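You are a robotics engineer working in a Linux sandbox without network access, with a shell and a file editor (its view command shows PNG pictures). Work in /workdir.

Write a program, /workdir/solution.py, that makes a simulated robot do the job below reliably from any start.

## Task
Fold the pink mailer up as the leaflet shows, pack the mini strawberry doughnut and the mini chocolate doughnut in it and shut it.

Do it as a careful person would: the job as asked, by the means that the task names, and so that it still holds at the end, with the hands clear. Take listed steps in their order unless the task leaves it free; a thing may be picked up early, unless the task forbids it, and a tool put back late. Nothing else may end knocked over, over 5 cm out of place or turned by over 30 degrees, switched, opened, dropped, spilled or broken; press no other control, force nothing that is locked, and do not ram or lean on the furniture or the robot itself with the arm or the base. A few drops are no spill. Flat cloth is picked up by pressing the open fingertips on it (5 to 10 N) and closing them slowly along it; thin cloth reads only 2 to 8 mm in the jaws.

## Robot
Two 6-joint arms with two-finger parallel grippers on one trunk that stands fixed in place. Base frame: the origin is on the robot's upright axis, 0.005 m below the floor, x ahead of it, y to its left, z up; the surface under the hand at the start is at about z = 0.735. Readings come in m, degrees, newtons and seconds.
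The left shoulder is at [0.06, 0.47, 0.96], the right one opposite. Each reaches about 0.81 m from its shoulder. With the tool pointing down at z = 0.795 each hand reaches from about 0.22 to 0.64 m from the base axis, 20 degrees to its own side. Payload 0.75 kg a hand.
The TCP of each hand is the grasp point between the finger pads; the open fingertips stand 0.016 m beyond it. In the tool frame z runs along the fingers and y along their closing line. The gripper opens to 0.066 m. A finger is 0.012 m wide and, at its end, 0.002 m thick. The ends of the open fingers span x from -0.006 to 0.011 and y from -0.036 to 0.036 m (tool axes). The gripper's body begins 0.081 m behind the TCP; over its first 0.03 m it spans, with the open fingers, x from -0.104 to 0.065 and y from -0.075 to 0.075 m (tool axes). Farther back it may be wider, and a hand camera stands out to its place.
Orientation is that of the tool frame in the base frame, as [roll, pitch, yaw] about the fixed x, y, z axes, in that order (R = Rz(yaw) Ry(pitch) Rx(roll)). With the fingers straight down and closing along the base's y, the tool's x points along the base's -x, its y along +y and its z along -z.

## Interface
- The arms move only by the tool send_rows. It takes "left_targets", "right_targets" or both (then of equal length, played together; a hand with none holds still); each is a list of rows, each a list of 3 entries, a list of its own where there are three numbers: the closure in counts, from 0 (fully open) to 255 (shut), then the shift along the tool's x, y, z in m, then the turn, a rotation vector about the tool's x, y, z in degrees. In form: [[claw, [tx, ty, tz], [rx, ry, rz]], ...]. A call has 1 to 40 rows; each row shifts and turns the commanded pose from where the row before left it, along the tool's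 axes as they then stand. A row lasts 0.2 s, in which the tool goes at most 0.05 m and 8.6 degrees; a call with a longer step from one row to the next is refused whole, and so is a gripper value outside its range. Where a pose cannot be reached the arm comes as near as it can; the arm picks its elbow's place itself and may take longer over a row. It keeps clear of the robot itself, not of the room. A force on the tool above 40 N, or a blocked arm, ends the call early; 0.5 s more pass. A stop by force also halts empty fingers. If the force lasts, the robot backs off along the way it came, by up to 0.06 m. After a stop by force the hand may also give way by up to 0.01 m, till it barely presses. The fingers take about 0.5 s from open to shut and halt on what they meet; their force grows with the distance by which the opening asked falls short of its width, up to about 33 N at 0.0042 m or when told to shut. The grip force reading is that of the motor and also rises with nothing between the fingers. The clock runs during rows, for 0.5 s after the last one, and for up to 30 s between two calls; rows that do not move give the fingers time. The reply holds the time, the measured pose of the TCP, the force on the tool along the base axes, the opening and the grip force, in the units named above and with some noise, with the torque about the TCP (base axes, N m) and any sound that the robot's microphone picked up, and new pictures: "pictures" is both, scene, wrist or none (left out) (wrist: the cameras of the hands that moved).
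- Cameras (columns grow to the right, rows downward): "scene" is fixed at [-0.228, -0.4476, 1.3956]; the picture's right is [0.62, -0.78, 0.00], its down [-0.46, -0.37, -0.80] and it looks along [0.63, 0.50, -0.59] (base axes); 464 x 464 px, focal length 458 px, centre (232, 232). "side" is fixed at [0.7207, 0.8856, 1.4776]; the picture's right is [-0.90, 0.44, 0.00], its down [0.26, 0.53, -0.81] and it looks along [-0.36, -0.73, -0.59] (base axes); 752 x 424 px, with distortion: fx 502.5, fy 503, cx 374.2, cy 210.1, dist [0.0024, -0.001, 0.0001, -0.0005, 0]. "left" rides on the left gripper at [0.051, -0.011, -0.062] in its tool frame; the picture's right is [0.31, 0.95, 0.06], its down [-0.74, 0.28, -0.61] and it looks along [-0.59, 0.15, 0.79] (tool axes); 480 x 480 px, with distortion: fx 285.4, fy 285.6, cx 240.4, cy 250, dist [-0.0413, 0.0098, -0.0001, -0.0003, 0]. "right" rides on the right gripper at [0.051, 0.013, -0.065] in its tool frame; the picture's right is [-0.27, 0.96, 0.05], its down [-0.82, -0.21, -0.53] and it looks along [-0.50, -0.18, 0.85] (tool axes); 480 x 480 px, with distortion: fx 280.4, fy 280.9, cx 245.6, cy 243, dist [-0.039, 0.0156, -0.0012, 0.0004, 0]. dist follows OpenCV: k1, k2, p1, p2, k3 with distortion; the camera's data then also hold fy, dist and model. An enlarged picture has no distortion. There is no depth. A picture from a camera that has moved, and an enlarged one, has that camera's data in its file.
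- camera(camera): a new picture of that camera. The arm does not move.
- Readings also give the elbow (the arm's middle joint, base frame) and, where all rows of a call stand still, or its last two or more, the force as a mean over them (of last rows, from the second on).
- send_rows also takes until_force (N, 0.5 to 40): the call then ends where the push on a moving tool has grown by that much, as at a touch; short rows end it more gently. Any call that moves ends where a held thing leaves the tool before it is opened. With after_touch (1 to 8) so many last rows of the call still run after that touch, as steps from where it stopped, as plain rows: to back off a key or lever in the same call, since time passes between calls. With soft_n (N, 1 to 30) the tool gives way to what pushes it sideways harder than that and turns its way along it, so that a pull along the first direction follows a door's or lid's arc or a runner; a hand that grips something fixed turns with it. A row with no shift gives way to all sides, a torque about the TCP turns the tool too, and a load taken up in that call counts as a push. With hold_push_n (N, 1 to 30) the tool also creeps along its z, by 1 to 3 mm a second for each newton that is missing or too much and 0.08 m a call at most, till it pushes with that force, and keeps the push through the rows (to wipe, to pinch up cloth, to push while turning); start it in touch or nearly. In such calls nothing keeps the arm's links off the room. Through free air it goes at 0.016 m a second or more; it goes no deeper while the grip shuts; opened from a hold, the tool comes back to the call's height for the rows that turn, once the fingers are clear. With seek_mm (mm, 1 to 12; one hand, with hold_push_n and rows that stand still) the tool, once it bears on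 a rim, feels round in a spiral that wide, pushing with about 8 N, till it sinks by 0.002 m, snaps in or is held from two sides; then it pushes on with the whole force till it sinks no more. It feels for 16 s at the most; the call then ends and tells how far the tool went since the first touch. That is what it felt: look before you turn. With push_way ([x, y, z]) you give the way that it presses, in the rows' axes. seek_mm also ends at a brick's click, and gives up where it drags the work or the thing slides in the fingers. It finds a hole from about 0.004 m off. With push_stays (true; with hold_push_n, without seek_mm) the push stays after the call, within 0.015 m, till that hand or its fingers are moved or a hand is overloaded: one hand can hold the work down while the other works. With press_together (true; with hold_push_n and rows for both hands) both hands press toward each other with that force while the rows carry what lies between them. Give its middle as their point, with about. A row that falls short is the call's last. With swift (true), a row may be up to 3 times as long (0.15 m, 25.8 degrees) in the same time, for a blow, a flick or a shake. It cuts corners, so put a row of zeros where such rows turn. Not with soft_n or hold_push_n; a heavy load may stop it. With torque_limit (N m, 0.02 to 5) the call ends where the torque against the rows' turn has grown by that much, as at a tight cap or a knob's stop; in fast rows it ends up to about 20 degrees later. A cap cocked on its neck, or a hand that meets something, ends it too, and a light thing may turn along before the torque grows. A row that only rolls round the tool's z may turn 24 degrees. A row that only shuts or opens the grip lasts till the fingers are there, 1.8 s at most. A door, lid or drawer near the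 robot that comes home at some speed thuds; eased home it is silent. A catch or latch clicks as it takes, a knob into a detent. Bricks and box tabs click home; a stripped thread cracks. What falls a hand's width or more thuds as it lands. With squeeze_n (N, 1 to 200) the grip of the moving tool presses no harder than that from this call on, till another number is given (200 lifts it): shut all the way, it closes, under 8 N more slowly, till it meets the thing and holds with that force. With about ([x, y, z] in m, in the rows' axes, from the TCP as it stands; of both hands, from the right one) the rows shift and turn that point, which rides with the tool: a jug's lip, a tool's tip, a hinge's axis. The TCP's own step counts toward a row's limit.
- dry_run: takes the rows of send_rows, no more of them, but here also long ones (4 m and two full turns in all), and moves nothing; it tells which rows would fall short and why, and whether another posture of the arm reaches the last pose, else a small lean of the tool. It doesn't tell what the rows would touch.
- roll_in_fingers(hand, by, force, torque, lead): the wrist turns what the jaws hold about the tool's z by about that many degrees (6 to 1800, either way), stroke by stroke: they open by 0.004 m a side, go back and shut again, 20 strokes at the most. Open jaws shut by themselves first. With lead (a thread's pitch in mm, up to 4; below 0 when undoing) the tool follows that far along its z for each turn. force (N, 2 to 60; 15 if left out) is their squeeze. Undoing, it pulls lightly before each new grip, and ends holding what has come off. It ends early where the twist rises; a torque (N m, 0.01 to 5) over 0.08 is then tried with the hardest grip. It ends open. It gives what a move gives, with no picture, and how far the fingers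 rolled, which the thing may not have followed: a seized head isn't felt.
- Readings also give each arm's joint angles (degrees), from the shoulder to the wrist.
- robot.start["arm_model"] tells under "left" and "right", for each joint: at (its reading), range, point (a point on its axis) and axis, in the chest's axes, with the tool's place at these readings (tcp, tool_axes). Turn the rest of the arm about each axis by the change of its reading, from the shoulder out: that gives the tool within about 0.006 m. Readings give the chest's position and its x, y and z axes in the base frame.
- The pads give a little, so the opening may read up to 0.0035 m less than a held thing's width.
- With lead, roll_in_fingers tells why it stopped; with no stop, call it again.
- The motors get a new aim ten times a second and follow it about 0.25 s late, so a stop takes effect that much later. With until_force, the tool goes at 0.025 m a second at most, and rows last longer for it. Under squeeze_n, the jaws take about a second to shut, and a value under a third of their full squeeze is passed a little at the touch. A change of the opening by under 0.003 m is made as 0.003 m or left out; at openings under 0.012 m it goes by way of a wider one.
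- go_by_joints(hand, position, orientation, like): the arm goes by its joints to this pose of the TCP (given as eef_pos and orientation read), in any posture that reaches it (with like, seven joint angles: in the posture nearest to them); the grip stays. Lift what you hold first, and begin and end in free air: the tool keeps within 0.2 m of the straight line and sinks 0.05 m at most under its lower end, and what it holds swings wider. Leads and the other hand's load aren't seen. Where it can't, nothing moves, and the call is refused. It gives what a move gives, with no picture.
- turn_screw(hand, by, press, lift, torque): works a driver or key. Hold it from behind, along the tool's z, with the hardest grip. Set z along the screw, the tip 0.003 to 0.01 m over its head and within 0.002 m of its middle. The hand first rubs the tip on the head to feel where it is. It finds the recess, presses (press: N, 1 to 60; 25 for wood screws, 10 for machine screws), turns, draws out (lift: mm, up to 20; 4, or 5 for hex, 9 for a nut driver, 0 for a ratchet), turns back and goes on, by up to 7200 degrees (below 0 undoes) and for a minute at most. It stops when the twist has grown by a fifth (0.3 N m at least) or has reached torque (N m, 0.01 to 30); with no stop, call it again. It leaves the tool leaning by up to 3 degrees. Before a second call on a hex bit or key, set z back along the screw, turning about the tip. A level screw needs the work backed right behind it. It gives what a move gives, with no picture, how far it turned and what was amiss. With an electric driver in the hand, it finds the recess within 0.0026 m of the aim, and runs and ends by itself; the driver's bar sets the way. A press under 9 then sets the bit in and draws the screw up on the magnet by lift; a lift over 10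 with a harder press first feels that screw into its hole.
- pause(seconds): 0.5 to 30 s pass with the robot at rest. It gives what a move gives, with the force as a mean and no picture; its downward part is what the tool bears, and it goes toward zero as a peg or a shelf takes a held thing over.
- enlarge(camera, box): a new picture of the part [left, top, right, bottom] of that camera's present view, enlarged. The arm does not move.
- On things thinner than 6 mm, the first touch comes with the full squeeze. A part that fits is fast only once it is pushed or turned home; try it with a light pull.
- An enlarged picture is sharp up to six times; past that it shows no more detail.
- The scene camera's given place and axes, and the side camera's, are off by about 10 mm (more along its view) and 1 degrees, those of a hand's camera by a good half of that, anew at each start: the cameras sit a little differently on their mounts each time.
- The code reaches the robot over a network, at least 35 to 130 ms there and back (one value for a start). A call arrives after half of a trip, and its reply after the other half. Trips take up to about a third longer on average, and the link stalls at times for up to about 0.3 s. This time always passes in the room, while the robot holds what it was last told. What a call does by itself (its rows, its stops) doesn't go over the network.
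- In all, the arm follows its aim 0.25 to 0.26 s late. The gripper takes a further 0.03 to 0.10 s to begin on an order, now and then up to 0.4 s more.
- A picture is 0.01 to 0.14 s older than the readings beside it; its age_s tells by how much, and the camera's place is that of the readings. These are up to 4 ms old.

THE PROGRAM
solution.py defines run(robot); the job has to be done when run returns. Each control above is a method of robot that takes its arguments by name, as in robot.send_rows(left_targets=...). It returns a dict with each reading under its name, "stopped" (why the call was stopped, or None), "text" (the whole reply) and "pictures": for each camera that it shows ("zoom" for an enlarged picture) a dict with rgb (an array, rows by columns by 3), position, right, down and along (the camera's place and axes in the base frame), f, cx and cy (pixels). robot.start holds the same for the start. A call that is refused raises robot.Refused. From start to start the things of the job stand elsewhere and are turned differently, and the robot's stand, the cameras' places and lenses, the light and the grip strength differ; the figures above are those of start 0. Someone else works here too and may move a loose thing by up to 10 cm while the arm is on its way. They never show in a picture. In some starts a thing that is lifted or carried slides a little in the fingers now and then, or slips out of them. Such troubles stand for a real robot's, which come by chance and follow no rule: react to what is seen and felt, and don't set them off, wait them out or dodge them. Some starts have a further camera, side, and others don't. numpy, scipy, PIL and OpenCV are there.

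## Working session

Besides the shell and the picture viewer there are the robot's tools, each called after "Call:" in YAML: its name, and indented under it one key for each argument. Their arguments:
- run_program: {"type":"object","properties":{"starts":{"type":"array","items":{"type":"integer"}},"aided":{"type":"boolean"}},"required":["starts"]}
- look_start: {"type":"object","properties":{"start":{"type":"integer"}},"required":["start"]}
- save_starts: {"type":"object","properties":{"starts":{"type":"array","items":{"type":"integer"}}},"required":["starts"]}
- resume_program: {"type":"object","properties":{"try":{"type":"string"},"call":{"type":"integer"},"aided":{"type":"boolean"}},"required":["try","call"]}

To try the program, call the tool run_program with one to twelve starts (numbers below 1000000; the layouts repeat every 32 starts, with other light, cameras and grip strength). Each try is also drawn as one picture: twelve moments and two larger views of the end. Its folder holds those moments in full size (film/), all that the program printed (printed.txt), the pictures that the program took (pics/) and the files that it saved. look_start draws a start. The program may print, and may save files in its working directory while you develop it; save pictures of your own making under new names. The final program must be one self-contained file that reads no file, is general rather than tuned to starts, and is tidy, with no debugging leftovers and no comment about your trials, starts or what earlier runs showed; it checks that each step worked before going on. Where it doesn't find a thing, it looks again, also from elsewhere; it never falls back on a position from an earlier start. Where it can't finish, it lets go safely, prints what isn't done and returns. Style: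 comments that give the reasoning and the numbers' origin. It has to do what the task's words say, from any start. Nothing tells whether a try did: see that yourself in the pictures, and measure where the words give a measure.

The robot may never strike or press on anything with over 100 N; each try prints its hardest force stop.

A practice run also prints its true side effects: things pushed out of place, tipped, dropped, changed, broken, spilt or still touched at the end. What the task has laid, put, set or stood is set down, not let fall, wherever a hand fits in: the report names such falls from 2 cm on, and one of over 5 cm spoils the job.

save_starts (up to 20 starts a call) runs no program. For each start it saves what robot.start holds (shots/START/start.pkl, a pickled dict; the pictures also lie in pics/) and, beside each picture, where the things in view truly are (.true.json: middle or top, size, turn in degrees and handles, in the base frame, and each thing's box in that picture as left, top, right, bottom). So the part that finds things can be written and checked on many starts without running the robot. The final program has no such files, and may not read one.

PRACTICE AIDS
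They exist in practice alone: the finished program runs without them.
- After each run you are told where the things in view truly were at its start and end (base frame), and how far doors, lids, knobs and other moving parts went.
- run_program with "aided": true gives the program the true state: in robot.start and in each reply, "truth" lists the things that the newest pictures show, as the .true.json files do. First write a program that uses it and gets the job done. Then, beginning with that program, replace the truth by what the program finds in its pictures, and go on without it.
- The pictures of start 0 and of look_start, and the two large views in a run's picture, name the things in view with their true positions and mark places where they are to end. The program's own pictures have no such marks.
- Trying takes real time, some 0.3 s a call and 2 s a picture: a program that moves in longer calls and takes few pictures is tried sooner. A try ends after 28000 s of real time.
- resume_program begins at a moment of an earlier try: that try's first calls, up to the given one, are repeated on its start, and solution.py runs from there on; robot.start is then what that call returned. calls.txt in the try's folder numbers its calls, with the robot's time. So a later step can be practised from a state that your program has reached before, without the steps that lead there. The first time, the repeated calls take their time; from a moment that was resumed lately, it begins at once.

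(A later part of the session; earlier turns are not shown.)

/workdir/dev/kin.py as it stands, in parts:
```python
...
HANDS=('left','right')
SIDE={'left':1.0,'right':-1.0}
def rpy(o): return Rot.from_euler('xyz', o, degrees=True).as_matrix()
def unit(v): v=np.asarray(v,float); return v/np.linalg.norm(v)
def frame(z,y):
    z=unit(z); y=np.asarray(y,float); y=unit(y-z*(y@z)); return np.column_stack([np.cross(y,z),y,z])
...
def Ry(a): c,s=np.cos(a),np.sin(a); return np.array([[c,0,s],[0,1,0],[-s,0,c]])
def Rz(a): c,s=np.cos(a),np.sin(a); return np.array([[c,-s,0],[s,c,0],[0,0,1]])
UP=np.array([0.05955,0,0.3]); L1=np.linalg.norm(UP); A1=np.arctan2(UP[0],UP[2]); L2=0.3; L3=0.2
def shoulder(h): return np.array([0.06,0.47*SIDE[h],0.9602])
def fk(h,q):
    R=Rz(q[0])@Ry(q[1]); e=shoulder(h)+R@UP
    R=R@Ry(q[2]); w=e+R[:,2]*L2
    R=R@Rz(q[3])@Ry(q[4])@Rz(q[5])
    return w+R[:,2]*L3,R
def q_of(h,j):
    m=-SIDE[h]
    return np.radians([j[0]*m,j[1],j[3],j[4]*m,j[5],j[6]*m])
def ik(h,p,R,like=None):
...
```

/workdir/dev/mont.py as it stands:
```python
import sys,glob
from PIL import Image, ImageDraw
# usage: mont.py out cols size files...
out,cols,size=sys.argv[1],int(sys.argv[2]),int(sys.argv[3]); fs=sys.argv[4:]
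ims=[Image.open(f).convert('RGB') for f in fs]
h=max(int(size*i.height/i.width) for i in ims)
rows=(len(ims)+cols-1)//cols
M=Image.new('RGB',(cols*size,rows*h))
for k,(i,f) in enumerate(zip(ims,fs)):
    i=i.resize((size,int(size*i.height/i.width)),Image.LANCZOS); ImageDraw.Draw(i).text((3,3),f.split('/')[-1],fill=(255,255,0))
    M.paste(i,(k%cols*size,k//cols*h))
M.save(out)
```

View /workdir/pics/m.png

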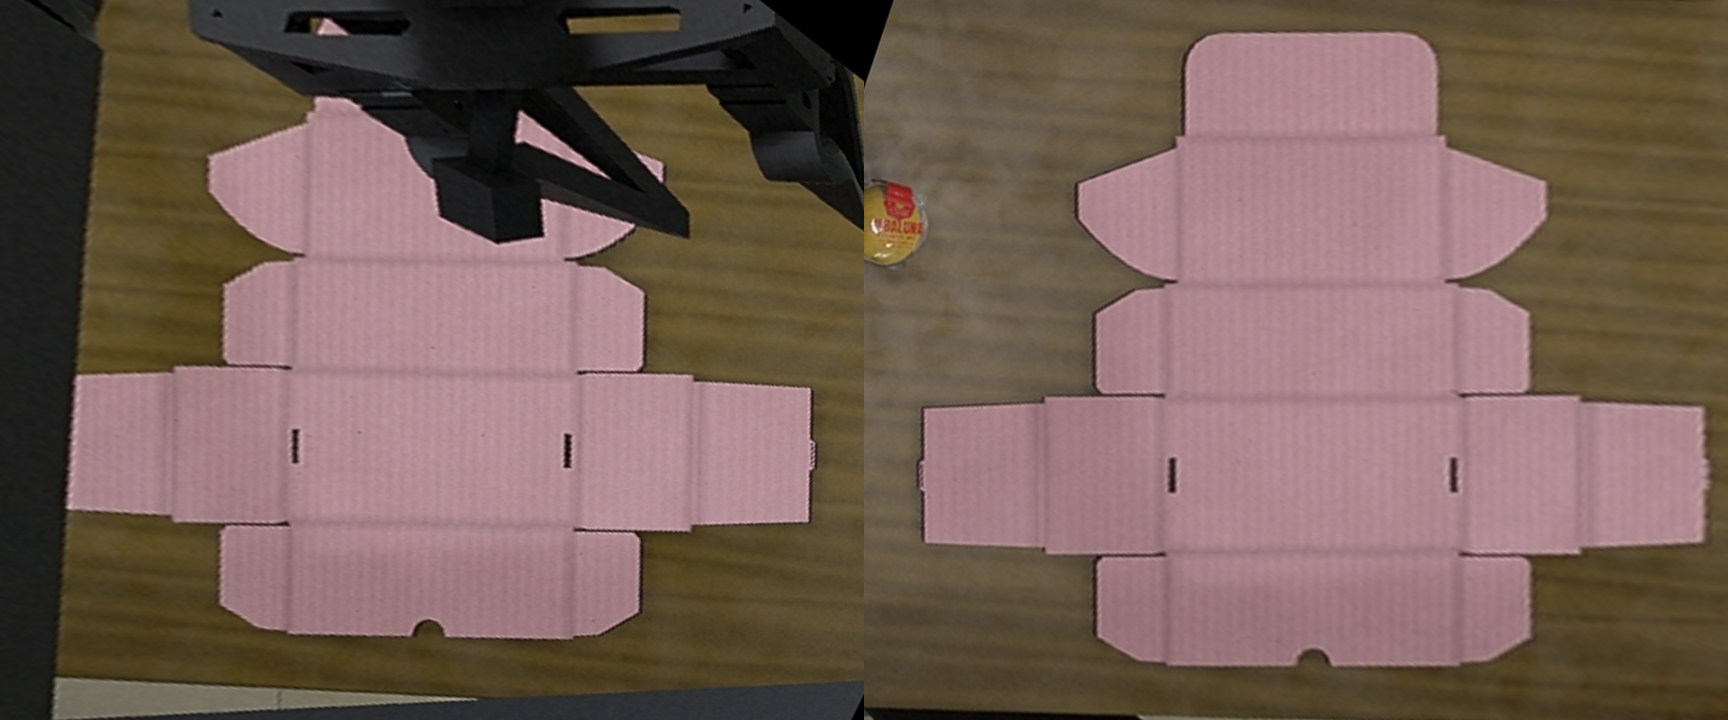

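```bash
cd /workdir; cat > dev/outline.py <<'E'
import sys; sys.path.insert(0,'dev')
from kin import *
from scipy.optimize import least_squares
from scipy.ndimage import map_coordinates, gaussian_filter1d
st,zs,log=pickle.load(open('runs/005_start15/cal.pkl','rb'))
m=[t for t in st['truth'] if t['name']=='pink mailer'][0]
C=np.array(m['centre'])+[0,0,0.0015]; Rm=Rz(np.radians(m['yaw']+90))
x=np.array([0.003,-0.011,0.003,0,0,0])
def pr(c,L,x):
    P=C+(L/1000@Rot.from_rotvec(x[3:]).as_matrix().T+x[:3])@Rm.T
    d=P-c['position']; z=d@c['along']
    return np.stack([d@c['right']/z*c['f']+c['cx']-.5,d@c['down']/z*c['f']+c['cy']-.5],-1)
cre=[]
for u in(-47.4,47.4,118.5,210):
    for v in range(-70,71,20): cre.append((u,v,1,0))
for s in(1,-1):
    for u in(-35,-22,22,35): cre.append((u,93.2*s,0,1))
    for u in(-100,-80,-62,62,80,100): cre.append((u,89.85*s,0,1))
    for u in(135,160,185): cre.append((u,82*s,0,1))
    for u in(-30,0,30): cre.append((u,167.75*s,0,1))
for it in range(5):
    obs=[]
    for c in zs[7:10]:
        g=c['rgb'].astype(float).sum(2)
        for u,v,a,b in cre:
            t=np.arange(-14,14,.1); w=np.arange(-8,8.1,.5)
            L=np.array([u,v,0])+t[:,None,None]*np.array([a,b,0])+w[None,:,None]*np.array([b,a,0])
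            p=pr(c,L,x)
            if p.min()<0 or p[...,0].max()>g.shape[1]-1 or p[...,1].max()>g.shape[0]-1: continue
            pf=map_coordinates(g,[p[...,1],p[...,0]],order=1).mean(1)
            pf=gaussian_filter1d(pf,40 if abs(v)>160 else 15)
            k=60+np.argmin(pf[60:-60]); 
            if k in(60,len(t)-61): continue
            L0=np.array([u,v,0.]); n=np.array([a,b,0.]); d=pr(c,L0+[b,a,0],x)-pr(c,L0,x); d=unit([d[1],-d[0]])
            obs.append((c,L0,pr(c,L0+n*t[k],x),d))
    r=least_squares(lambda x:[(pr(c,L,x)-p)@d for c,L,p,d in obs],x,loss='soft_l1',f_scale=.3); x=r.x
    print(len(obs),np.round(x,4),np.median(np.abs(r.fun)))
S=6
def tile(c,u1,u0,v1,v0):
    U,V=np.meshgrid(np.arange(u1,u0,-1/S),np.arange(v1,v0,-1/S),indexing='ij')
    p=pr(c,np.stack([U,V,0*U],-1),x).astype('f4'); return cv2.remap(c['rgb'],p[...,0],p[...,1],cv2.INTER_CUBIC)
for c,box in((zs[7],(125,-125,255,-20)),(zs[8],(125,-125,20,-255)),(zs[9],(285,100,150,-150))):
    im=tile(c,*box); b=cv2.GaussianBlur(im[...,2].astype('f4'),(0,0),2)
    mask=(b>0.6*np.percentile(b,80)).astype('u1')
    for cn in cv2.findContours(mask,cv2.RETR_LIST,cv2.CHAIN_APPROX_NONE)[0]:
        if cv2.contourArea(cn)<500: continue
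        a=cv2.approxPolyDP(cn,2.6,True)[:,0]
        print(' '.join('(%.1f,%.1f)'%(box[0]-y/S,box[2]-xx/S) for xx,y in a)); print()
E
python3 dev/outline.py
```

```text
148 [ 0.0033 -0.0076  0.0017 -0.0072 -0.0014  0.0044] 0.3004485100786474
149 [ 0.0033 -0.0078  0.0016 -0.0071 -0.0002  0.0032] 0.27975474193785693
149 [ 0.0033 -0.0078  0.0016 -0.0071 -0.0005  0.0035] 0.26468689742123874
149 [ 0.0033 -0.0078  0.0016 -0.0072 -0.0004  0.0034] 0.2824088226166312
149 [ 0.0033 -0.0078  0.0016 -0.0071 -0.0004  0.0034] 0.27405172150811363
(11.2,86.2) (11.0,85.3) (9.5,84.5) (-9.8,84.5) (-10.7,85.0) (-10.8,88.5) (-10.2,89.3) (9.8,89.3) (11.0,88.7)

(55.0,238.0) (57.0,240.3) (56.8,241.5) (57.7,243.0) (56.8,246.0) (56.2,244.8) (55.5,245.0) (57.0,249.8) (57.8,250.0) (58.3,247.2) (60.2,247.0) (58.5,245.3) (58.0,243.8) (59.8,243.2) (60.8,245.8) (60.3,247.2) (61.5,249.3) (60.5,253.7) (61.0,255.0) (59.8,255.0) (60.3,253.8) (57.5,252.2) (58.2,251.3) (57.8,250.7) (56.7,251.5) (56.8,252.5) (55.5,253.2) (55.8,255.0) (50.0,255.0) (50.3,253.2) (48.2,253.2) (48.5,252.3) (50.0,251.7) (51.0,248.7) (52.5,248.8) (53.2,247.7) (54.5,247.3) (50.7,245.5) (50.7,244.7) (51.5,244.2) (51.2,242.8) (52.3,240.7) (53.0,241.8) (54.0,241.5) (54.5,238.2)

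(69.8,216.7) (69.2,220.0) (67.8,220.3) (66.3,221.8) (64.0,221.3) (65.7,218.8) (64.2,216.2) (65.0,215.2) (67.8,217.2)

(74.2,253.5) (71.5,254.2) (70.7,255.0) (64.2,255.0) (64.2,253.8) (65.7,253.5) (64.3,252.3) (65.7,252.3) (66.3,251.5) (66.3,246.3) (67.3,246.2) (68.5,248.2) (70.8,248.7) (71.5,250.3) (72.5,250.5) (74.2,252.7)

(97.5,244.5) (97.0,248.2) (97.8,251.2) (99.0,252.2) (98.7,254.0) (99.3,255.0) (74.5,255.0) (75.5,254.0) (75.8,252.2) (77.3,252.3) (78.2,251.2) (76.8,249.8) (76.8,247.7) (79.5,247.7) (83.2,248.8) (84.7,247.8) (86.5,248.0) (90.5,246.3) (92.2,246.5) (92.0,247.2) (93.3,247.7) (95.2,244.8) (94.5,242.7) (95.5,242.8) (95.7,244.3) (97.2,244.0)

(107.5,202.2) (105.5,200.8) (104.2,201.0) (102.5,197.8) (102.8,194.5) (104.3,193.8) (104.3,191.5) (105.2,190.8) (107.2,192.7) (107.2,194.2) (108.5,196.5) (108.0,197.3) (107.2,196.5) (106.3,196.8) (108.0,198.3) (107.0,200.0)

(41.7,240.7) (10.5,240.7) (8.2,243.7) (-5.8,243.8) (-8.0,243.7) (-10.0,240.8) (-41.2,240.7) (-42.0,240.2) (-44.7,180.7) (-44.5,166.5) (-45.3,165.7) (-48.8,165.5) (-49.3,162.5) (-49.0,99.0) (-47.7,95.0) (-47.8,91.5) (-48.5,90.8) (-50.0,90.8) (-50.7,91.5) (-50.8,129.5) (-54.3,133.3) (-100.5,133.5) (-115.3,108.5) (-116.2,91.8) (-116.7,90.8) (-118.5,90.0) (-118.7,12.2) (-117.8,10.5) (-113.2,9.5) (-109.3,5.7) (-107.7,-0.8) (-109.3,-6.2) (-113.0,-9.5) (-117.8,-11.0) (-118.7,-11.8) (-118.7,-19.8) (125.0,-19.8) (125.0,99.5) (122.5,92.2) (122.0,84.0) (121.2,83.2) (120.0,83.7) (119.7,90.0) (116.8,92.0) (115.5,109.0) (100.8,133.7) (55.8,133.8) (54.7,133.3) (50.8,129.0) (51.2,91.7) (49.2,91.2) (48.5,91.8) (48.2,95.3) (49.3,99.0) (49.3,165.3) (45.0,166.2) (42.3,236.3)

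(125.0,223.3) (123.7,223.2) (121.5,224.5) (120.3,226.3) (119.7,226.2) (119.3,224.8) (118.2,225.7) (117.5,224.3) (116.2,224.7) (115.0,223.8) (113.2,223.8) (112.2,220.8) (111.0,219.7) (110.0,220.7) (108.8,219.7) (108.0,220.7) (106.7,220.0) (107.3,218.3) (105.8,217.0) (105.2,213.5) (104.2,212.8) (101.5,213.2) (100.5,211.0) (96.2,214.3) (93.2,213.5) (92.2,213.8) (91.2,212.7) (89.3,213.0) (88.8,212.3) (89.7,210.7) (88.5,210.0) (88.3,212.5) (87.3,213.0) (85.5,211.5) (85.5,210.7) (86.3,210.0) (86.0,207.8) (88.2,208.2) (86.5,205.2) (87.8,203.8) (84.7,201.7) (85.0,199.8) (84.3,198.3) (86.3,196.7) (84.5,194.7) (85.7,194.0) (87.0,194.5) (88.7,192.8) (89.7,194.2) (87.0,194.8) (87.5,197.3) (88.7,198.0) (89.0,196.7) (90.5,195.3) (93.0,198.8) (93.7,198.2) (95.2,198.7) (95.7,201.7) (98.0,202.8) (97.3,204.5) (97.8,205.3) (98.8,204.2) (102.0,204.3) (103.7,205.0) (104.2,206.5) (105.0,206.7) (105.7,206.0) (105.0,204.2) (106.0,203.3) (107.2,203.7) (108.2,205.0) (109.7,204.2) (110.5,207.5) (112.7,209.7) (114.3,208.7) (116.5,208.7) (117.8,209.7) (118.8,209.3) (120.5,211.7) (120.3,214.2) (122.5,213.2) (124.0,214.5) (125.0,214.2) (125.0,215.0) (123.3,215.3) (123.7,216.5) (125.0,217.2) (125.0,220.2) (124.5,220.5) (125.0,220.8)

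(11.2,-85.7) (11.2,-88.3) (10.5,-89.0) (-9.5,-89.2) (-10.7,-88.2) (-10.7,-85.7) (-10.0,-84.7) (8.3,-84.5) (10.7,-84.8)

(125.0,20.0) (-118.3,20.0) (-118.2,11.0) (-113.2,9.8) (-109.0,5.8) (-107.5,0.8) (-109.0,-5.7) (-112.8,-9.3) (-118.3,-11.3) (-118.2,-89.8) (-116.2,-90.5) (-115.0,-108.8) (-101.2,-132.8) (-99.8,-133.8) (-54.5,-133.5) (-50.7,-129.5) (-50.7,-91.0) (-49.2,-89.8) (-47.3,-90.7) (-47.3,-94.2) (-48.8,-98.7) (-49.0,-162.0) (-48.3,-165.0) (-45.2,-165.0) (-44.5,-165.7) (-43.5,-204.5) (-41.8,-240.0) (-41.2,-240.8) (-11.3,-240.8) (-10.0,-241.2) (-7.7,-244.0) (-4.2,-243.5) (-4.8,-242.2) (-4.0,-242.0) (-3.0,-243.5) (1.3,-244.3) (2.3,-243.8) (1.2,-242.7) (2.3,-242.3) (3.2,-243.8) (5.3,-244.5) (6.3,-243.8) (8.3,-243.8) (10.7,-241.0) (32.5,-241.2) (41.2,-241.0) (42.0,-240.5) (45.0,-180.7) (45.2,-166.0) (46.0,-164.8) (48.8,-164.8) (49.5,-164.0) (49.5,-100.7) (48.2,-93.8) (48.7,-90.8) (49.3,-90.0) (50.7,-89.8) (51.3,-91.8) (51.0,-129.3) (55.5,-134.0) (100.7,-133.8) (101.5,-133.2) (115.7,-109.2) (117.0,-91.0) (119.8,-89.0) (119.8,-82.8) (121.7,-82.2) (122.2,-83.0) (122.7,-92.0) (125.0,-99.0)

(181.8,144.5) (160.3,144.3) (146.3,131.8) (139.2,124.2) (130.0,111.3) (125.8,103.3) (122.7,92.8) (122.2,84.8) (121.5,83.5) (119.8,84.0) (119.5,90.2) (116.8,92.0) (115.5,109.0) (101.2,133.3) (100.2,133.8) (100.2,-134.2) (101.7,-133.2) (115.7,-109.2) (116.8,-91.7) (117.5,-90.5) (119.7,-89.5) (119.7,-83.0) (121.3,-82.2) (123.0,-94.3) (126.2,-104.0) (129.7,-110.8) (139.7,-125.2) (148.8,-135.0) (160.3,-144.7) (181.8,-144.8) (185.0,-137.7) (204.7,-82.7) (210.3,-82.7) (211.5,-81.3) (211.5,-78.2) (212.2,-77.5) (253.0,-78.0) (261.2,-76.5) (268.2,-72.3) (272.2,-67.3) (274.3,-63.3) (275.8,-56.0) (275.8,53.0) (274.0,64.2) (268.8,71.7) (261.3,76.3) (253.8,77.8) (212.0,78.0) (211.3,79.2) (211.3,82.0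) (210.3,83.5) (204.5,83.5)
```

```bash
cd /workdir
cat > dev/lib1.py <<'E'
LO=np.radians([-170,-100,4,-170,-100,-170]); HI=np.radians([170,68,175,170,123,170])
def q_meas(h,r):
    q=q_of(h,r[h+'_joint angles'])
    return ik(h,np.array(r[h+'_eef_pos']),rpy(r[h+'_orientation']),q)
class Arms:
    def __init__(s,robot):
        s.robot=robot; s.last=robot.start; s.log=[]
        s.q={h:q_meas(h,robot.start) for h in HANDS}
        s.c={h:0 for h in HANDS}
    def rows(s,h,q,c=None,step=0.04,ang=8):
        c=s.c[h] if c is None else c
        n=max(1,int(np.ceil(np.abs(q-s.q[h]).max()/np.radians(10))))
        while True:
            P=[fk(h,s.q[h]+(q-s.q[h])*i/n) for i in range(n+1)]
            out=[[c,(a[1].T@(b[0]-a[0])).tolist(),Rot.from_matrix(a[1].T@b[1]).as_rotvec(degrees=True).tolist()] for a,b in zip(P,P[1:])]
            if all(np.linalg.norm(r[1])<=step and np.linalg.norm(r[2])<=ang for r in out): break
            n+=1
        s.q[h]=q; s.c[h]=c
        return out
    def go(s,h,q,c=None,step=0.04,ang=8,pictures='none',**kw):
        q0=s.q[h]
        rows=s.rows(h,q,c,step,ang)+[[s.c[h],[0,0,0],[0,0,0]]]
        while rows:
            r=s.robot.send_rows(**{h+'_targets':rows[:40]},pictures=pictures if len(rows)<=40 else 'none',**kw); rows=rows[40:]
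            if r['stopped']: print(r['stopped'])
        s.last=r; s.log.append((h,q0,q,r)); return r
E
cat dev/kin.py dev/lib1.py > solution.py; cat >> solution.py <<'E'
def run(robot):
    A=Arms(robot)
    m=[t for t in robot.start['truth'] if t['name']=='pink mailer'][0]
    C=np.array(m['centre'])
    D=frame([0,0,-1],[0,1,0])
    park={h:ik(h,np.array([0.33,0.45*SIDE[h],1.02]),D) for h in HANDS}
    for h in HANDS: A.go(h,park[h])
    Rm=Rz(np.radians(m['yaw']+90))
    rng=np.random.default_rng(1)
    for h in HANDS:
        sg=SIDE[h]; n=0
        while n<24:
            q=np.radians([rng.uniform(25,65)*-sg,rng.uniform(0,65),rng.uniform(30,135),rng.uniform(-80,80),rng.uniform(22,115),rng.uniform(-165,165)])
            p,R=fk(h,q); al=R@[-0.56,0.15*sg,0.81]; pc=p+R@[0.051,-0.012*sg,-0.064]
            al2=R@unit([-0.7,0.18*sg,0.7])
            if al2[2]>-0.55 or not 0.14<pc[2]-C[2]<0.28: continue
            L=Rm.T@(pc+al2*(C[2]-pc[2])/al2[2]-C)
            if not(-0.03<L[0]<0.12 and abs(L[1])<0.07): continue
            ok=True
            for t in np.linspace(0,1,12):
                p,R=fk(h,A.q[h]+(q-A.q[h])*t)
                for o in([0,0,.016],[-.12,0,-.1],[0,.08,-.08],[0,-.08,-.08],[.07,0,-.07]):
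                    P=p+R@o
                    if P[2]<C[2]+0.05 or P[0]>0.58 or (P[0]<0.23 and P[2]<0.95): ok=False
            if not ok: continue
            A.go(h,q,pictures='wrist'); n+=1
        A.go(h,park[h])
    for l in A.log: l[3].pop('truth',None)
    pickle.dump((robot.start,A.log),open('cal.pkl','wb'))
E
```

```text
(no output)
```

Call:
run_program:
  starts: [12,15]
  aided: true

```text
start 12: the program ran to its end; ended at 221 s after 53 calls; force stops 0; side effects: none; picture: runs/006_start12/film.png
truly, at the start (base frame, m): pink mailer middle [0.35, -0.019, 0.722], turned -85.0 degrees; mini strawberry doughnut middle [0.432, 0.297, 0.735], turned 90.0 degrees; pink mailer inside top [0.354, -0.019, 0.723], turned -85.0 degrees; mini chocolate doughnut middle [0.451, -0.253, 0.735], turned 1.0 degrees; pink mailer right outer wall middle [0.36, -0.148, 0.722], turned to -0.0 degrees (shut 90.0, open 0.0); pink mailer right front ear middle [0.278, -0.136, 0.722], turned to -0.0 degrees (shut 90.0, open 0.0); pink mailer right wall top middle [0.363, -0.186, 0.722], turned to -0.0 degrees (shut 90.0, open 0.0); pink mailer right inner wall middle [0.366, -0.224, 0.722], turned to -0.0 degrees (shut 90.0, open 0.0); pink mailer left inner wall middle [0.333, 0.186, 0.722], turned to -0.0 degrees (shut 90.0, open 0.0); pink mailer left wall top middle [0.336, 0.148, 0.722], turned to -0.0 degrees (shut 90.0, open 0.0); pink mailer right back ear middle [0.44, -0.123, 0.722], turned to 0.0 degrees (shut 90.0, open 0.0); pink mailer left outer wall middle [0.339, 0.11, 0.722], turned to -0.0 degrees (shut 90.0, open 0.0); pink mailer front wall middle [0.267, -0.026, 0.722], turned to -0.0 degrees (shut 90.0, open 0.0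); pink mailer left front ear middle [0.26, 0.085, 0.722], turned to -0.0 degrees (shut 90.0, open 0.0); pink mailer left back ear middle [0.422, 0.098, 0.722], turned to 0.0 degrees (shut 90.0, open 0.0); pink mailer back wall middle [0.433, -0.012, 0.722], turned to -0.0 degrees (shut 90.0, open 0.0)
truly, at the end (base frame, m): pink mailer middle [0.35, -0.019, 0.722], turned -85.0 degrees; mini strawberry doughnut middle [0.432, 0.297, 0.735], turned 90.0 degrees; pink mailer inside top [0.354, -0.019, 0.723], turned -85.0 degrees; mini chocolate doughnut middle [0.451, -0.253, 0.735], turned 1.0 degrees; hopper lid middle [0.46, -0.636, 0.737], turned -36.0 degrees; pink mailer right inner wall middle [0.366, -0.224, 0.722], turned to -0.0 degrees (shut 90.0, open 0.0); pink mailer left inner wall middle [0.333, 0.186, 0.722], turned to -0.0 degrees (shut 90.0, open 0.0); pink mailer right wall top middle [0.363, -0.186, 0.722], turned to -0.0 degrees (shut 90.0, open 0.0); pink mailer left wall top middle [0.336, 0.148, 0.722], turned to -0.0 degrees (shut 90.0, open 0.0); pink mailer right outer wall middle [0.36, -0.148, 0.722], turned to -0.0 degrees (shut 90.0, open 0.0); pink mailer right front ear middle [0.278, -0.136, 0.722], turned to -0.0 degrees (shut 90.0, open 0.0)
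truly, parts that move: pink mailer right outer wall turns from 90 (shut) to 0 (open) degrees: -0 at the start, -0 to -0 on the way, -0 at the end; pink mailer right front ear turns from 90 (shut) to 0 (open) degrees: -0 at the start, -0 to -0 on the way, -0 at the end; pink mailer right wall top turns from 90 (shut) to 0 (open) degrees: -0 at the start, -0 to -0 on the way, -0 at the end; pink mailer right inner wall turns from 90 (shut) to 0 (open) degrees: -0 at the start, -0 to -0 on the way, -0 at the end; pink mailer left inner wall turns from 90 (shut) to 0 (open) degrees: -0 at the start, -0 to -0 on the way, -0 at the end; pink mailer left wall top turns from 90 (shut) to 0 (open) degrees: -0 at the start, -0 to -0 on the way, -0 at the end; pink mailer right back ear turns from 90 (shut) to 0 (open) degrees: 0 at the start, 0 to 0 on the way, 0 at the end; pink mailer left outer wall turns from 90 (shut) to 0 (open) degrees: -0 at the start, -0 to -0 on the way, -0 at the end

start 15: the program ran to its end; ended at 226 s after 54 calls; force stops 0; side effects: none; picture: runs/006_start15/film.png
truly, at the start (base frame, m): pink mailer middle [0.348, -0.014, 0.739], turned -94.0 degrees; mini strawberry doughnut middle [0.525, 0.249, 0.752], turned -111.0 degrees; pink mailer inside top [0.352, -0.014, 0.741], turned -94.0 degrees; mini chocolate doughnut middle [0.4, -0.338, 0.752], turned -46.0 degrees; pink mailer right inner wall middle [0.334, -0.219, 0.739], turned to -0.0 degrees (shut 90.0, open 0.0); pink mailer right wall top middle [0.337, -0.181, 0.739], turned to -0.0 degrees (shut 90.0, open 0.0); pink mailer right outer wall middle [0.339, -0.142, 0.739], turned to -0.0 degrees (shut 90.0, open 0.0); pink mailer left wall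 top middle [0.36, 0.154, 0.739], turned to -0.0 degrees (shut 90.0, open 0.0); pink mailer left outer wall middle [0.357, 0.115, 0.739], turned to -0.0 degrees (shut 90.0, open 0.0); pink mailer right back ear middle [0.422, -0.13, 0.739], turned to 0.0 degrees (shut 90.0, open 0.0); pink mailer left inner wall middle [0.362, 0.192, 0.739], turned to -0.0 degrees (shut 90.0, open 0.0); pink mailer left front ear middle [0.275, 0.102, 0.739], turned to -0.0 degrees (shut 90.0, open 0.0); pink mailer right front ear middle [0.259, -0.119, 0.739], turned to -0.0 degrees (shut 90.0, open 0.0); pink mailer left back ear middle [0.437, 0.091, 0.739], turned to 0.0 degrees (shut 90.0, open 0.0); pink mailer right lid wing middle [0.504, -0.132, 0.739], turned to 0.0 degrees (shut 90.0, open 0.0); pink mailer front wall middle [0.266, -0.008, 0.739], turned to -0.0 degrees (shut 90.0, open 0.0)
truly, at the end (base frame, m): pink mailer middle [0.348, -0.014, 0.739], turned -94.0 degrees; mini strawberry doughnut middle [0.525, 0.249, 0.752], turned -111.0 degrees; pink mailer inside top [0.352, -0.014, 0.741], turned -94.0 degrees; mini chocolate doughnut middle [0.4, -0.338, 0.752], turned -46.0 degrees; hopper lid middle [0.37, -0.584, 0.755], turned -44.0 degrees; pink mailer right inner wall middle [0.334, -0.219, 0.739], turned to -0.0 degrees (shut 90.0, open 0.0); pink mailer left inner wall middle [0.362, 0.192, 0.739], turned to -0.0 degrees (shut 90.0, open 0.0); pink mailer right wall top middle [0.337, -0.181, 0.739], turned to -0.0 degrees (shut 90.0, open 0.0); pink mailer left wall top middle [0.36, 0.154, 0.739], turned to -0.0 degrees (shut 90.0, open 0.0); pink mailer right outer wall middle [0.339, -0.142, 0.739], turned to -0.0 degrees (shut 90.0, open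 0.0); pink mailer right back ear middle [0.422, -0.13, 0.739], turned to 0.0 degrees (shut 90.0, open 0.0); pink mailer left outer wall middle [0.357, 0.115, 0.739], turned to -0.0 degrees (shut 90.0, open 0.0); draining board middle [0.397, -0.787, 0.747], turned -96.0 degrees; pink mailer right front ear middle [0.259, -0.119, 0.739], turned to -0.0 degrees (shut 90.0, open 0.0); pink mailer left front ear middle [0.275, 0.102, 0.739], turned to -0.0 degrees (shut 90.0, open 0.0)
truly, parts that move: pink mailer right inner wall turns from 90 (shut) to 0 (open) degrees: -0 at the start, -0 to -0 on the way, -0 at the end; pink mailer right wall top turns from 90 (shut) to 0 (open) degrees: -0 at the start, -0 to -0 on the way, -0 at the end; pink mailer right outer wall turns from 90 (shut) to 0 (open) degrees: -0 at the start, -0 to -0 on the way, -0 at the end; pink mailer left wall top turns from 90 (shut) to 0 (open) degrees: -0 at the start, -0 to -0 on the way, -0 at the end; pink mailer left outer wall turns from 90 (shut) to 0 (open) degrees: -0 at the start, -0 to -0 on the way, -0 at the end; pink mailer right back ear turns from 90 (shut) to 0 (open) degrees: 0 at the start, 0 to 0 on the way, 0 at the end; pink mailer left inner wall turns from 90 (shut) to 0 (open) degrees: -0 at the start, -0 to -0 on the way, -0 at the end; pink mailer left front ear turns from 90 (shut) to 0 (open) degrees: -0 at the start, -0 to -0 on the way, -0 at the end
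```

```bash
cd /workdir; python3 - <<'E'
exec(open('dev/kin.py').read()); exec(open('dev/lib1.py').read())
np.set_printoptions(suppress=True,linewidth=200)
for s in(12,15):
  st,log=pickle.load(open(f'runs/006_start{s}/cal.pkl','rb'))
  for H in HANDS:
    E=np.array([np.degrees(q_meas(h,r)-q) for h,q0,q,r in log if h==H]); D=np.array([np.degrees(q-q0) for h,q0,q,r in log if h==H])
    print(s,H)
    for j in range(6): print('  ',j,'+ %.2f %.2f'%(E[D[:,j]>3,j].mean(),E[D[:,j]>3,j].std()),'- %.2f %.2f'%(E[D[:,j]<-3,j].mean(),E[D[:,j]<-3,j].std()))
E
```

```text
12 left
   0 + -0.08 0.24 - 0.13 0.10
   1 + -0.29 0.31 - 1.47 0.37
   2 + -0.78 0.27 - -0.07 0.63
   3 + -0.12 0.30 - 0.27 0.31
   4 + 0.19 0.42 - 0.53 0.26
   5 + -0.24 0.54 - 0.06 0.33
12 right
   0 + -0.19 0.04 - 0.04 0.32
   1 + -0.43 0.23 - 1.49 0.46
   2 + -0.38 0.34 - 0.31 0.40
   3 + 0.05 0.32 - 0.37 0.28
   4 + -0.20 0.18 - 0.25 0.15
   5 + -0.38 0.33 - -0.04 0.32
15 left
   0 + -0.10 0.20 - 0.20 0.09
   1 + -0.57 0.14 - 1.35 0.47
   2 + -0.39 0.26 - 0.39 0.23
   3 + -0.21 0.29 - 0.19 0.28
   4 + -0.15 0.22 - 0.37 0.18
   5 + -0.11 0.32 - 0.14 0.39
15 right
   0 + -0.17 0.06 - -0.01 0.20
   1 + -0.29 0.43 - 1.37 0.39
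   2 + -0.14 0.26 - -0.14 0.65
   3 + -0.44 0.50 - -0.19 0.30
   4 + -0.08 0.46 - 0.22 0.17
   5 + -0.10 0.48 - 0.24 0.35
```

```bash
cd /workdir; cat > dev/calfit.py <<'E'
exec(open('dev/kin.py').read()); exec(open('dev/lib1.py').read())
import sys
from scipy.optimize import least_squares
from scipy.ndimage import map_coordinates, gaussian_filter1d
np.set_printoptions(suppress=True,linewidth=200,precision=1)
half=[(-107.5,0),(-109.1,5.8),(-113,9.6),(-118.4,11.2),(-118.4,90),(-116.5,91),(-115.4,108.8),(-100.7,133.7),(-55,133.7),(-50.9,129.3),(-49.2,129.3),(-49.2,165.3),(-45,165.5),(-44.8,181),(-42,240.7),(-10.4,240.7),(-8.1,243.8),(8.1,243.8),(10.4,240.7),(42,240.7),(44.8,181),(45,165.5),(49.2,165.3),(49.2,129.3),(50.9,129.3),(55,133.7),(100.7,133.7),(115.4,108.8),(116.7,91),(119.7,89.7),(119.7,83),(122,83),(122.8,93),(126,103.5),(130,111),(139.5,124.7),(148,134),(160.3,144.5),(181.8,144.6),(204.6,83),(211.3,82.5),(211.5,78),(253.5,77.9),(261.2,76.4),(268.5,72),(274,64),(275.8,55)]
OUT=np.array(half+[(u,-v) for u,v in half[:0:-1]])/1000
pts=[];tan=[]
for a,b in zip(OUT,np.roll(OUT,-1,0)):
    L=np.linalg.norm(b-a); n=int(L/0.004)
    for i in range(n): pts.append([*(a+(b-a)*(i+.5)/n),0.0014]); tan.append([*((b-a)/L),0])
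pts=np.array(pts);tan=np.array(tan); nor=np.stack([-tan[:,1],tan[:,0],tan[:,2]],1)
def project(c,Rc,pc,P):
    d=(P-pc)@Rc; z=np.maximum(d[:,2],1e-3); x=d[:,0]/z;y=d[:,1]/z; k=c.get('dist',np.zeros(5)); r=np.minimum(x*x+y*y,4); g=1+k[0]*r+k[1]*r*r
    return np.stack([(x*g+2*k[2]*x*y+k[3]*(r+2*x*x))*c['f']+c['cx']-.5,(y*g+k[2]*(r+2*y*y)+2*k[3]*x*y)*c.get('fy',c['f'])+c['cy']-.5],1)
def fit(c,C,Rm):
    im=cv2.GaussianBlur(c['rgb'].astype('f4'),(0,0),0.8)+4
    mag=np.log(im[...,0]*im[...,2]/im[...,1]**2); dark=cv2.dilate((im.max(2)<48).astype('u1'),np.ones((5,5)))
    pink=((mag>0.1)&(im[...,0]>70)).astype('f4')
    R0=np.column_stack([c['right'],c['down'],c['along']]); p0=c['position']
    P=C+pts@Rm.T; N=nor@Rm.T
    pose=lambda x:(Rot.from_rotvec(x[3:]).as_matrix()@R0,p0+x[:3])
    x=np.zeros(6)
    for rad in(45,35,25,15,8,4,3,3):
        p=project(c,*pose(x),P); t=project(c,*pose(x),P+tan@Rm.T*1e-3)-p; n=np.stack([t[:,1],-t[:,0]],1); n/=np.linalg.norm(n,axis=1)[:,None]
        n*=np.sign(((project(c,*pose(x),P+N*1e-3)-p)*n).sum(1))[:,None]
        s=np.arange(-rad-2,rad+2.1,.25); S=p[:,None]+n[:,None]*s[None,:,None]
        src=pink if rad>5 else np.log(im[...,2])*0+im[...,2]/100
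        pf=map_coordinates(src,[S[...,1],S[...,0]],order=1,mode='nearest'); g=-gaussian_filter1d(pf,4,axis=1,order=1)
        k=np.argmax(g*(1-0.3*np.abs(s)/rad*(rad>5)),1); i=np.arange(len(k)); T=S[i,k]
        ok=(g[i,k]>(0.05 if rad>5 else 0.012))&(T.min(1)>3)&(T.max(1)<476)
        T2=T+n*6; ok&=map_coordinates(dark,[T2[:,1],T2[:,0]],order=0,mode='nearest')==0
        f=lambda x:np.r_[((project(c,*pose(x),P[ok])-T[ok])*n[ok]).sum(1),x[:3]/0.01*(rad>5)*rad/5,x[3:]/0.1*(rad>5)]
        r=least_squares(f,x,loss='cauchy',f_scale=rad/6); x=r.x
    cov=np.linalg.inv(r.jac.T@r.jac)*0.3**2
    return pose(x),x,ok.sum(),np.median(np.abs(r.fun)),np.sqrt(np.diag(cov)),(P[ok],T[ok],n[ok])
if __name__=='__main__':
  for run in sys.argv[1:]:
    st,log=pickle.load(open(f'runs/{run}/cal.pkl','rb'))
    TT={t['name']:t for t in st['truth']}; m=TT['pink mailer']
    d=np.array(TT['pink mailer left inner wall']['handles'][0])-TT['pink mailer right inner wall']['handles'][0]
    C=np.array(m['centre']); Rm=Rz(np.arctan2(-d[0],d[1])); res=[]
    for h,q0,q,r in log:
        if h not in r['pictures']: continue
        c=r['pictures'][h]; (Rc,pc),x,n,e,sd,obs=fit(c,C,Rm)
        res.append((h,q0,q,q_meas(h,r),{k:v for k,v in c.items() if k!='rgb'},Rc,pc,n,e,sd,obs))
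        tcp=np.array(r[h+'_eef_pos']); dt=pc+Rot.from_rotvec(x[3:]).apply(tcp-c['position'])-tcp
        if len(res)%3==0: print(h,np.degrees(q).round(),'dtcp',dt*1e3,'rot',np.degrees(x[3:]),n,'%.2f'%e,sd[:3]*1e3)
    pickle.dump(res,open(f'runs/{run}/fit.pkl','wb'))
E
python3 dev/calfit.py 006_start12 006_start15
```

```text
left [-31.  58.  55. -47. 104.  24.] dtcp [ 6.7  4.4 14. ] rot [-2.1  1.8  0.6] 231 0.22 [0.1 0.1 0.1]
left [-48.  48.  52. -40.  94. -63.] dtcp [ 3.9  2.6 12.6] rot [-1.8  2.8  0.1] 110 0.02 [0.9 0.5 0.1]
left [-46.  17. 106.   1.  51.  64.] dtcp [-2.2  7.9  3.5] rot [-0.8  1.8  2.1] 300 0.24 [0.1 0.1 0.1]
left [-36.  51.  77. -68.  80.   6.] dtcp [10.5  4.5 14.1] rot [-2.2  1.8  1.2] 187 0.01 [0.4 0.2 0.2]
left [-31.  28.  91. -20.  25. 142.] dtcp [ 3.6 11.3  2.5] rot [-2.1  1.3  1.9] 274 0.01 [0.1 0.1 0.2]
left [-52.  35.  94. -36.  38. -15.] dtcp [3.2 3.8 8.5] rot [-0.6  2.9  1.5] 115 0.01 [0.2 0.3 0.2]
left [ -54.   46.   71.   -2.   27. -156.] dtcp [7.  8.7 4. ] rot [-1.4  2.6  1.4] 133 0.11 [0.1 0.1 0.1]
left [-58.  65.  33.   1.  95. -13.] dtcp [-1.8  4.   6. ] rot [-0.3  3.1  0.7] 82 0.05 [0.2 0.4 0.3]
right [  55.   57.   49.  -25.   57. -109.] dtcp [-0.8  2.3 11.6] rot [ 1.1  0.5 -2. ] 67 0.23 [0.2 0.4 0.2]
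right [ 38.  41.  72.  57.  55. 115.] dtcp [ 0.6 -5.3 13.4] rot [ 0.2  1.3 -1.8] 173 0.01 [0.4 0.3 0.2]
right [ 42.  48.  46.  18. 107.   6.] dtcp [ 2.9 -5.4 10.7] rot [-0.2  0.  -2.1] 301 0.24 [0.1 0.2 0.1]
right [ 43.  28. 108.  70.  26.  52.] dtcp [-5.1 -5.  10.2] rot [ 0.5  1.1 -2.2] 148 0.20 [0.1 0.3 0.1]
right [55. 26. 86. 20. 66. 27.] dtcp [-1.3 -6.6 10.2] rot [ 0.   0.5 -2.4] 214 0.20 [0.1 0.3 0.1]
right [ 56.  46.  76.   9.  35. 130.] dtcp [-6.5 -0.5 10.2] rot [ 0.7  0.8 -2.4] 74 0.16 [0.4 0.2 0.1]
right [ 48.   3. 128.  63.  29.  17.] dtcp [-4.8 -8.5  7.6] rot [ 0.4  1.2 -2.2] 323 0.01 [0.1 0.2 0.1]
right [ 60.  32.  76. -26.  80. -38.] dtcp [-0.6  0.8 11.5] rot [ 1.  -0.2 -2.1] 262 0.02 [0.1 0.2 0.1]
left [-48.  15. 110. -62.  23. -97.] dtcp [ 1.9 -2.4  5.5] rot [-0.  -2.1 -1.1] 249 0.01 [0.1 0.2 0.1]
left [-54.  42.  65.  25.  80.  74.] dtcp [-3.1  0.9  4.6] rot [ 0.1 -0.5 -1.9] 219 0.01 [0.1 0.1 0.1]
left [-60.  30.  86.  42.  70.  40.] dtcp [-5.8 -0.4  3.3] rot [ 0.4 -0.  -1.9] 180 0.04 [0.2 0.2 0.2]
left [-44.   8. 120. -61.  46. -10.] dtcp [-4.4 -3.5  4.9] rot [-0.5 -1.6 -1.4] 338 0.01 [0.1 0.2 0.1]
left [-36.  51.  77. -68.  80.   6.] dtcp [-4.8 -2.4  3.6] rot [-0.7 -1.5 -1. ] 187 0.01 [0.3 0.2 0.3]
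left [-59.  46.  69. -23.  41. -73.] dtcp [-5.1 -8.2  6.9] rot [-0.9 -1.4 -1.6] 188 0.23 [0.1 0.1 0.1]
left [-56.  49.  60. -23.  69. -13.] dtcp [-7.7 -5.   4.7] rot [-0.8 -0.9 -1.6] 155 0.21 [0.2 0.2 0.2]
left [ -54.   46.   71.   -2.   27. -156.] dtcp [ 0.2 -6.1  7.6] rot [-0.3 -1.8 -1.6] 131 0.05 [0.1 0.2 0.1]
right [ 38.  37.  84.  16.  72. -58.] dtcp [-1.1 -1.1 -1.3] rot [ 0.4  0.5 -1.8] 186 0.01 [0.2 0.1 0.1]
right [ 34.  25. 113.  79.  59.  25.] dtcp [ 3.6 -1.4  0. ] rot [ 0.3  1.1 -1.8] 184 0.01 [0.3 0.2 0.1]
right [ 45.  32.  82.  25.  42. 100.] dtcp [ 1.7 -1.7 -0.8] rot [ 0.8  1.  -1.6] 174 0.24 [0.1 0.3 0.1]
right [ 55.  21. 108. -79.  31. -82.] dtcp [ 1.8 -6.1 -3.7] rot [ 1.1  1.  -1.4] 191 0.03 [0.2 0.2 0.1]
right [ 41.  21. 110.   3.  32. -98.] dtcp [ 0.3 -3.5 -2.2] rot [ 0.7  0.5 -1.9] 153 0.02 [0.1 0.1 0.1]
right [ 43.  28. 108.  70.  26.  52.] dtcp [ 3.3 -3.1 -1. ] rot [ 0.4  0.9 -1.9] 132 0.02 [0.1 0.2 0.1]
right [55. 26. 86. 20. 66. 27.] dtcp [-0.3 -0.9 -1.3] rot [ 0.3  1.  -1.6] 217 0.23 [0.1 0.2 0.2]
right [ 55.  12. 100.  -9.  70.  -7.] dtcp [-2.  -2.3 -3.2] rot [ 0.5  0.7 -1.5] 268 0.01 [0.1 0.1 0.2]
```

```bash
cd /workdir; cat > dev/calmodel.py <<'E'
exec(open('dev/kin.py').read()); exec(open('dev/lib1.py').read())
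import sys
from scipy.optimize import least_squares
np.set_printoptions(suppress=True,linewidth=200,precision=2)
def chain(h,q):
    A=[];O=[]
    R=Rz(q[0]); s=shoulder(h); A+=[R[:,2],R[:,1]]; O+=[s,s]
    R=R@Ry(q[1]); e=s+R@UP; A.append(R[:,1]);O.append(e); c1=s+R@[0.02,0,0.226]
    R=R@Ry(q[2]); w=e+R[:,2]*L2; A.append(R[:,2]);O.append(w); c2=e+R[:,2]*.106; c3=e+R[:,2]*.251
    R=R@Rz(q[3]); A.append(R[:,1]);O.append(w)
    R=R@Ry(q[4]); A.append(R[:,2]);O.append(w); c4=w+R[:,2]*.07
    R=R@Rz(q[5]); c5=w+R@[-0.025,0,0.11]
    return A,O,[(0.79,c1,1),(0.32,c2,2),(0.41,c3,3),(0.2,c4,4),(0.6,c5,5)]
def grav(h,q):
    A,O,M=chain(h,q)
    return np.array([sum(np.cross(c-O[j],[0,0,-9.81*m])@A[j] for m,c,k in M if k>=j) for j in range(6)])
for run in sys.argv[1:]:
  res=pickle.load(open(f'runs/{run}/fit.pkl','rb'))
  for H in HANDS:
    D=[r for r in res if r[0]==H and r[7]>120]
    G=[grav(H,r[3]) for r in D]
    def f(x,use):
        out=[]
        for r,g in zip(D,G):
            h,q0,qc,q,c,Rc,pc=r[:7]
            p,R=fk(h,q); Rm=R.T@np.column_stack([c['right'],c['down'],c['along']]); pm=R.T@(c['position']-p)
            qq=q+np.radians(x[:6]+use[0]*x[12:18]*g+use[1]*x[18:24]*np.tanh(g/0.02)+use[2]*x[24:30]*np.tanh((qc-q0)/0.02))
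            p,R=fk(h,qq); p=p+use[3]*x[30:33]/1e3
            p=p+R@(pm+x[6:9]/1e3); R=R@Rot.from_rotvec(x[9:12],degrees=True).as_matrix()@Rm
            if use[4]: R=Rot.from_rotvec(x[33:36],degrees=True).as_matrix()@R
            out.append(np.r_[(p-pc)*1e3,Rot.from_matrix(R@Rc.T).as_rotvec(degrees=True)*3])
        return np.r_[np.ravel(out),x*0.1]
    print(run,H,len(D))
    for use in([0,0,0,0,0],[0,0,0,1,0],[0,0,0,1,1],[1,0,0,1,0],[0,1,0,1,0],[1,1,1,1,0],[1,1,1,1,1]):
        r=least_squares(f,np.zeros(36),args=(use,),loss='soft_l1'); e=r.fun[:-36].reshape(-1,6)
        print(' ',use,np.median(np.abs(e),0)*1.48, r.x[np.abs(r.x)>1e-6] if use in([0,0,0,0,0],[1,1,1,1,0],[0,0,0,1,1]) else '')
E
python3 dev/calmodel.py 006_start12 006_start15
```

```text
006_start12 left 19
  [0, 0, 0, 0, 0] [0.68 0.91 0.36 0.79 0.59 0.57] [ 1.39 -0.12  0.11 -3.04  1.01 -0.55  2.14 -0.98 -4.01 -0.66  0.56  1.46]
  [0, 0, 0, 1, 0] [0.19 0.14 0.19 0.09 0.12 0.07] 
  [0, 0, 0, 1, 1] [0.19 0.12 0.25 0.08 0.09 0.07] [ 0.78 -0.39  0.41 -2.99  0.81 -0.48  1.57 -1.83 -3.35 -0.36  0.53  0.76  4.58  3.47 -0.12 -0.03 -0.04 -0.13]
  [1, 0, 0, 1, 0] [0.15 0.13 0.25 0.12 0.1  0.07] 
  [0, 1, 0, 1, 0] [0.19 0.13 0.19 0.1  0.13 0.09] 
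  [1, 1, 1, 1, 0] [0.14 0.17 0.23 0.14 0.09 0.04] [ 0.73 -0.17  0.25 -3.    0.8  -0.51  1.55 -1.9  -3.43 -0.39  0.53  0.88 -0.   -0.04  0.05 -0.03 -0.19 -0.17  0.25 -0.02 -0.01  0.01 -0.01 -0.    0.    0.01  0.   -0.02  4.79  3.86 -0.09]
  [1, 1, 1, 1, 1] [0.18 0.14 0.24 0.11 0.08 0.05] 
006_start12 right 20
  [0, 0, 0, 0, 0] [0.74 0.62 0.37 0.48 0.62 0.33] [ -0.12  -0.14   0.19   0.57  -0.29  -0.63   4.43  -1.63 -10.6   -0.15  -0.06   2.54]
  [0, 0, 0, 1, 0] [0.51 0.32 0.39 0.32 0.21 0.15] 
  [0, 0, 0, 1, 1] [0.42 0.4  0.53 0.11 0.17 0.12] [ -0.25   0.29  -0.41   0.67  -0.06  -0.56   4.72  -1.8  -11.42   0.01  -0.09   2.27  -2.33  -0.58  -0.17  -0.05  -0.17  -0.19]
  [1, 0, 0, 1, 0] [0.33 0.41 0.27 0.24 0.18 0.18] 
  [0, 1, 0, 1, 0] [0.56 0.34 0.38 0.28 0.2  0.2 ] 
  [1, 1, 1, 1, 0] [0.29 0.49 0.29 0.24 0.15 0.11] [ -0.32   0.26  -0.53   0.49  -0.11  -0.46   4.75  -1.78 -11.48  -0.07  -0.1    2.3   -0.03   0.18  -0.15   0.25   0.08   0.26  -0.53  -0.    -0.03  -0.     0.     0.03   0.03  -0.01   0.03  -0.02
  -3.12  -0.15  -0.48]
  [1, 1, 1, 1, 1] [0.35 0.41 0.31 0.14 0.13 0.1 ] 
006_start15 left 23
  [0, 0, 0, 0, 0] [0.49 0.8  0.65 0.46 0.21 0.43] [-0.57 -0.39  0.38  0.42 -0.93 -0.1   3.76 -2.99 -1.47  0.23  0.32  1.43]
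  [0, 0, 0, 1, 0] [0.3  0.47 0.59 0.17 0.31 0.12] 
  [0, 0, 0, 1, 1] [0.37 0.38 0.46 0.15 0.15 0.13] [-0.41 -0.13 -0.48  0.66 -0.63  0.06  3.64 -3.64 -1.83  0.19  0.26  1.34 -3.24  1.1  -2.51  0.05  0.34  0.11]
  [1, 0, 0, 1, 0] [0.33 0.39 0.52 0.23 0.17 0.18] 
  [0, 1, 0, 1, 0] [0.36 0.47 0.58 0.22 0.3  0.1 ] 
  [1, 1, 1, 1, 0] [0.3  0.3  0.45 0.22 0.18 0.15] [-0.41  0.03  0.18  0.44 -0.6   0.17  3.53 -3.42 -1.54  0.2   0.26  1.18 -0.   -0.23  0.2   0.16 -0.07  0.03  0.18 -0.04  0.    0.05  0.01  0.02  0.03 -0.03  0.01 -0.01 -2.84  1.23 -0.68]
  [1, 1, 1, 1, 1] [0.28 0.3  0.41 0.2  0.15 0.15] 
006_start15 right 23
  [0, 0, 0, 0, 0] [0.48 0.3  0.44 0.16 0.24 0.11] [-0.53 -0.31  0.67  1.13 -0.36  0.66  0.15  0.3   1.59  0.09  0.14 -0.08]
  [0, 0, 0, 1, 0] [0.39 0.21 0.31 0.19 0.14 0.13] 
  [0, 0, 0, 1, 1] [0.35 0.22 0.29 0.16 0.13 0.08] [-0.48 -0.24  0.45  1.22 -0.29  0.6   0.1   0.35  1.44  0.04  0.11  0.13 -0.18 -0.92 -0.69 -0.12 -0.1   0.11]
  [1, 0, 0, 1, 0] [0.38 0.19 0.29 0.19 0.12 0.14] 
  [0, 1, 0, 1, 0] [0.39 0.2  0.29 0.21 0.12 0.15] 
  [1, 1, 1, 1, 0] [0.27 0.23 0.28 0.15 0.13 0.12] [-0.48 -0.16  0.26  1.1  -0.29  0.54  0.04  0.53  1.59  0.06  0.1   0.11  0.01 -0.   -0.14  0.11 -0.41 -0.16  0.26  0.04 -0.01  0.03  0.02  0.01  0.    0.01  0.02 -0.02 -0.08 -0.77 -0.58]
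  [1, 1, 1, 1, 1] [0.29 0.27 0.24 0.13 0.1  0.1 ] 
```

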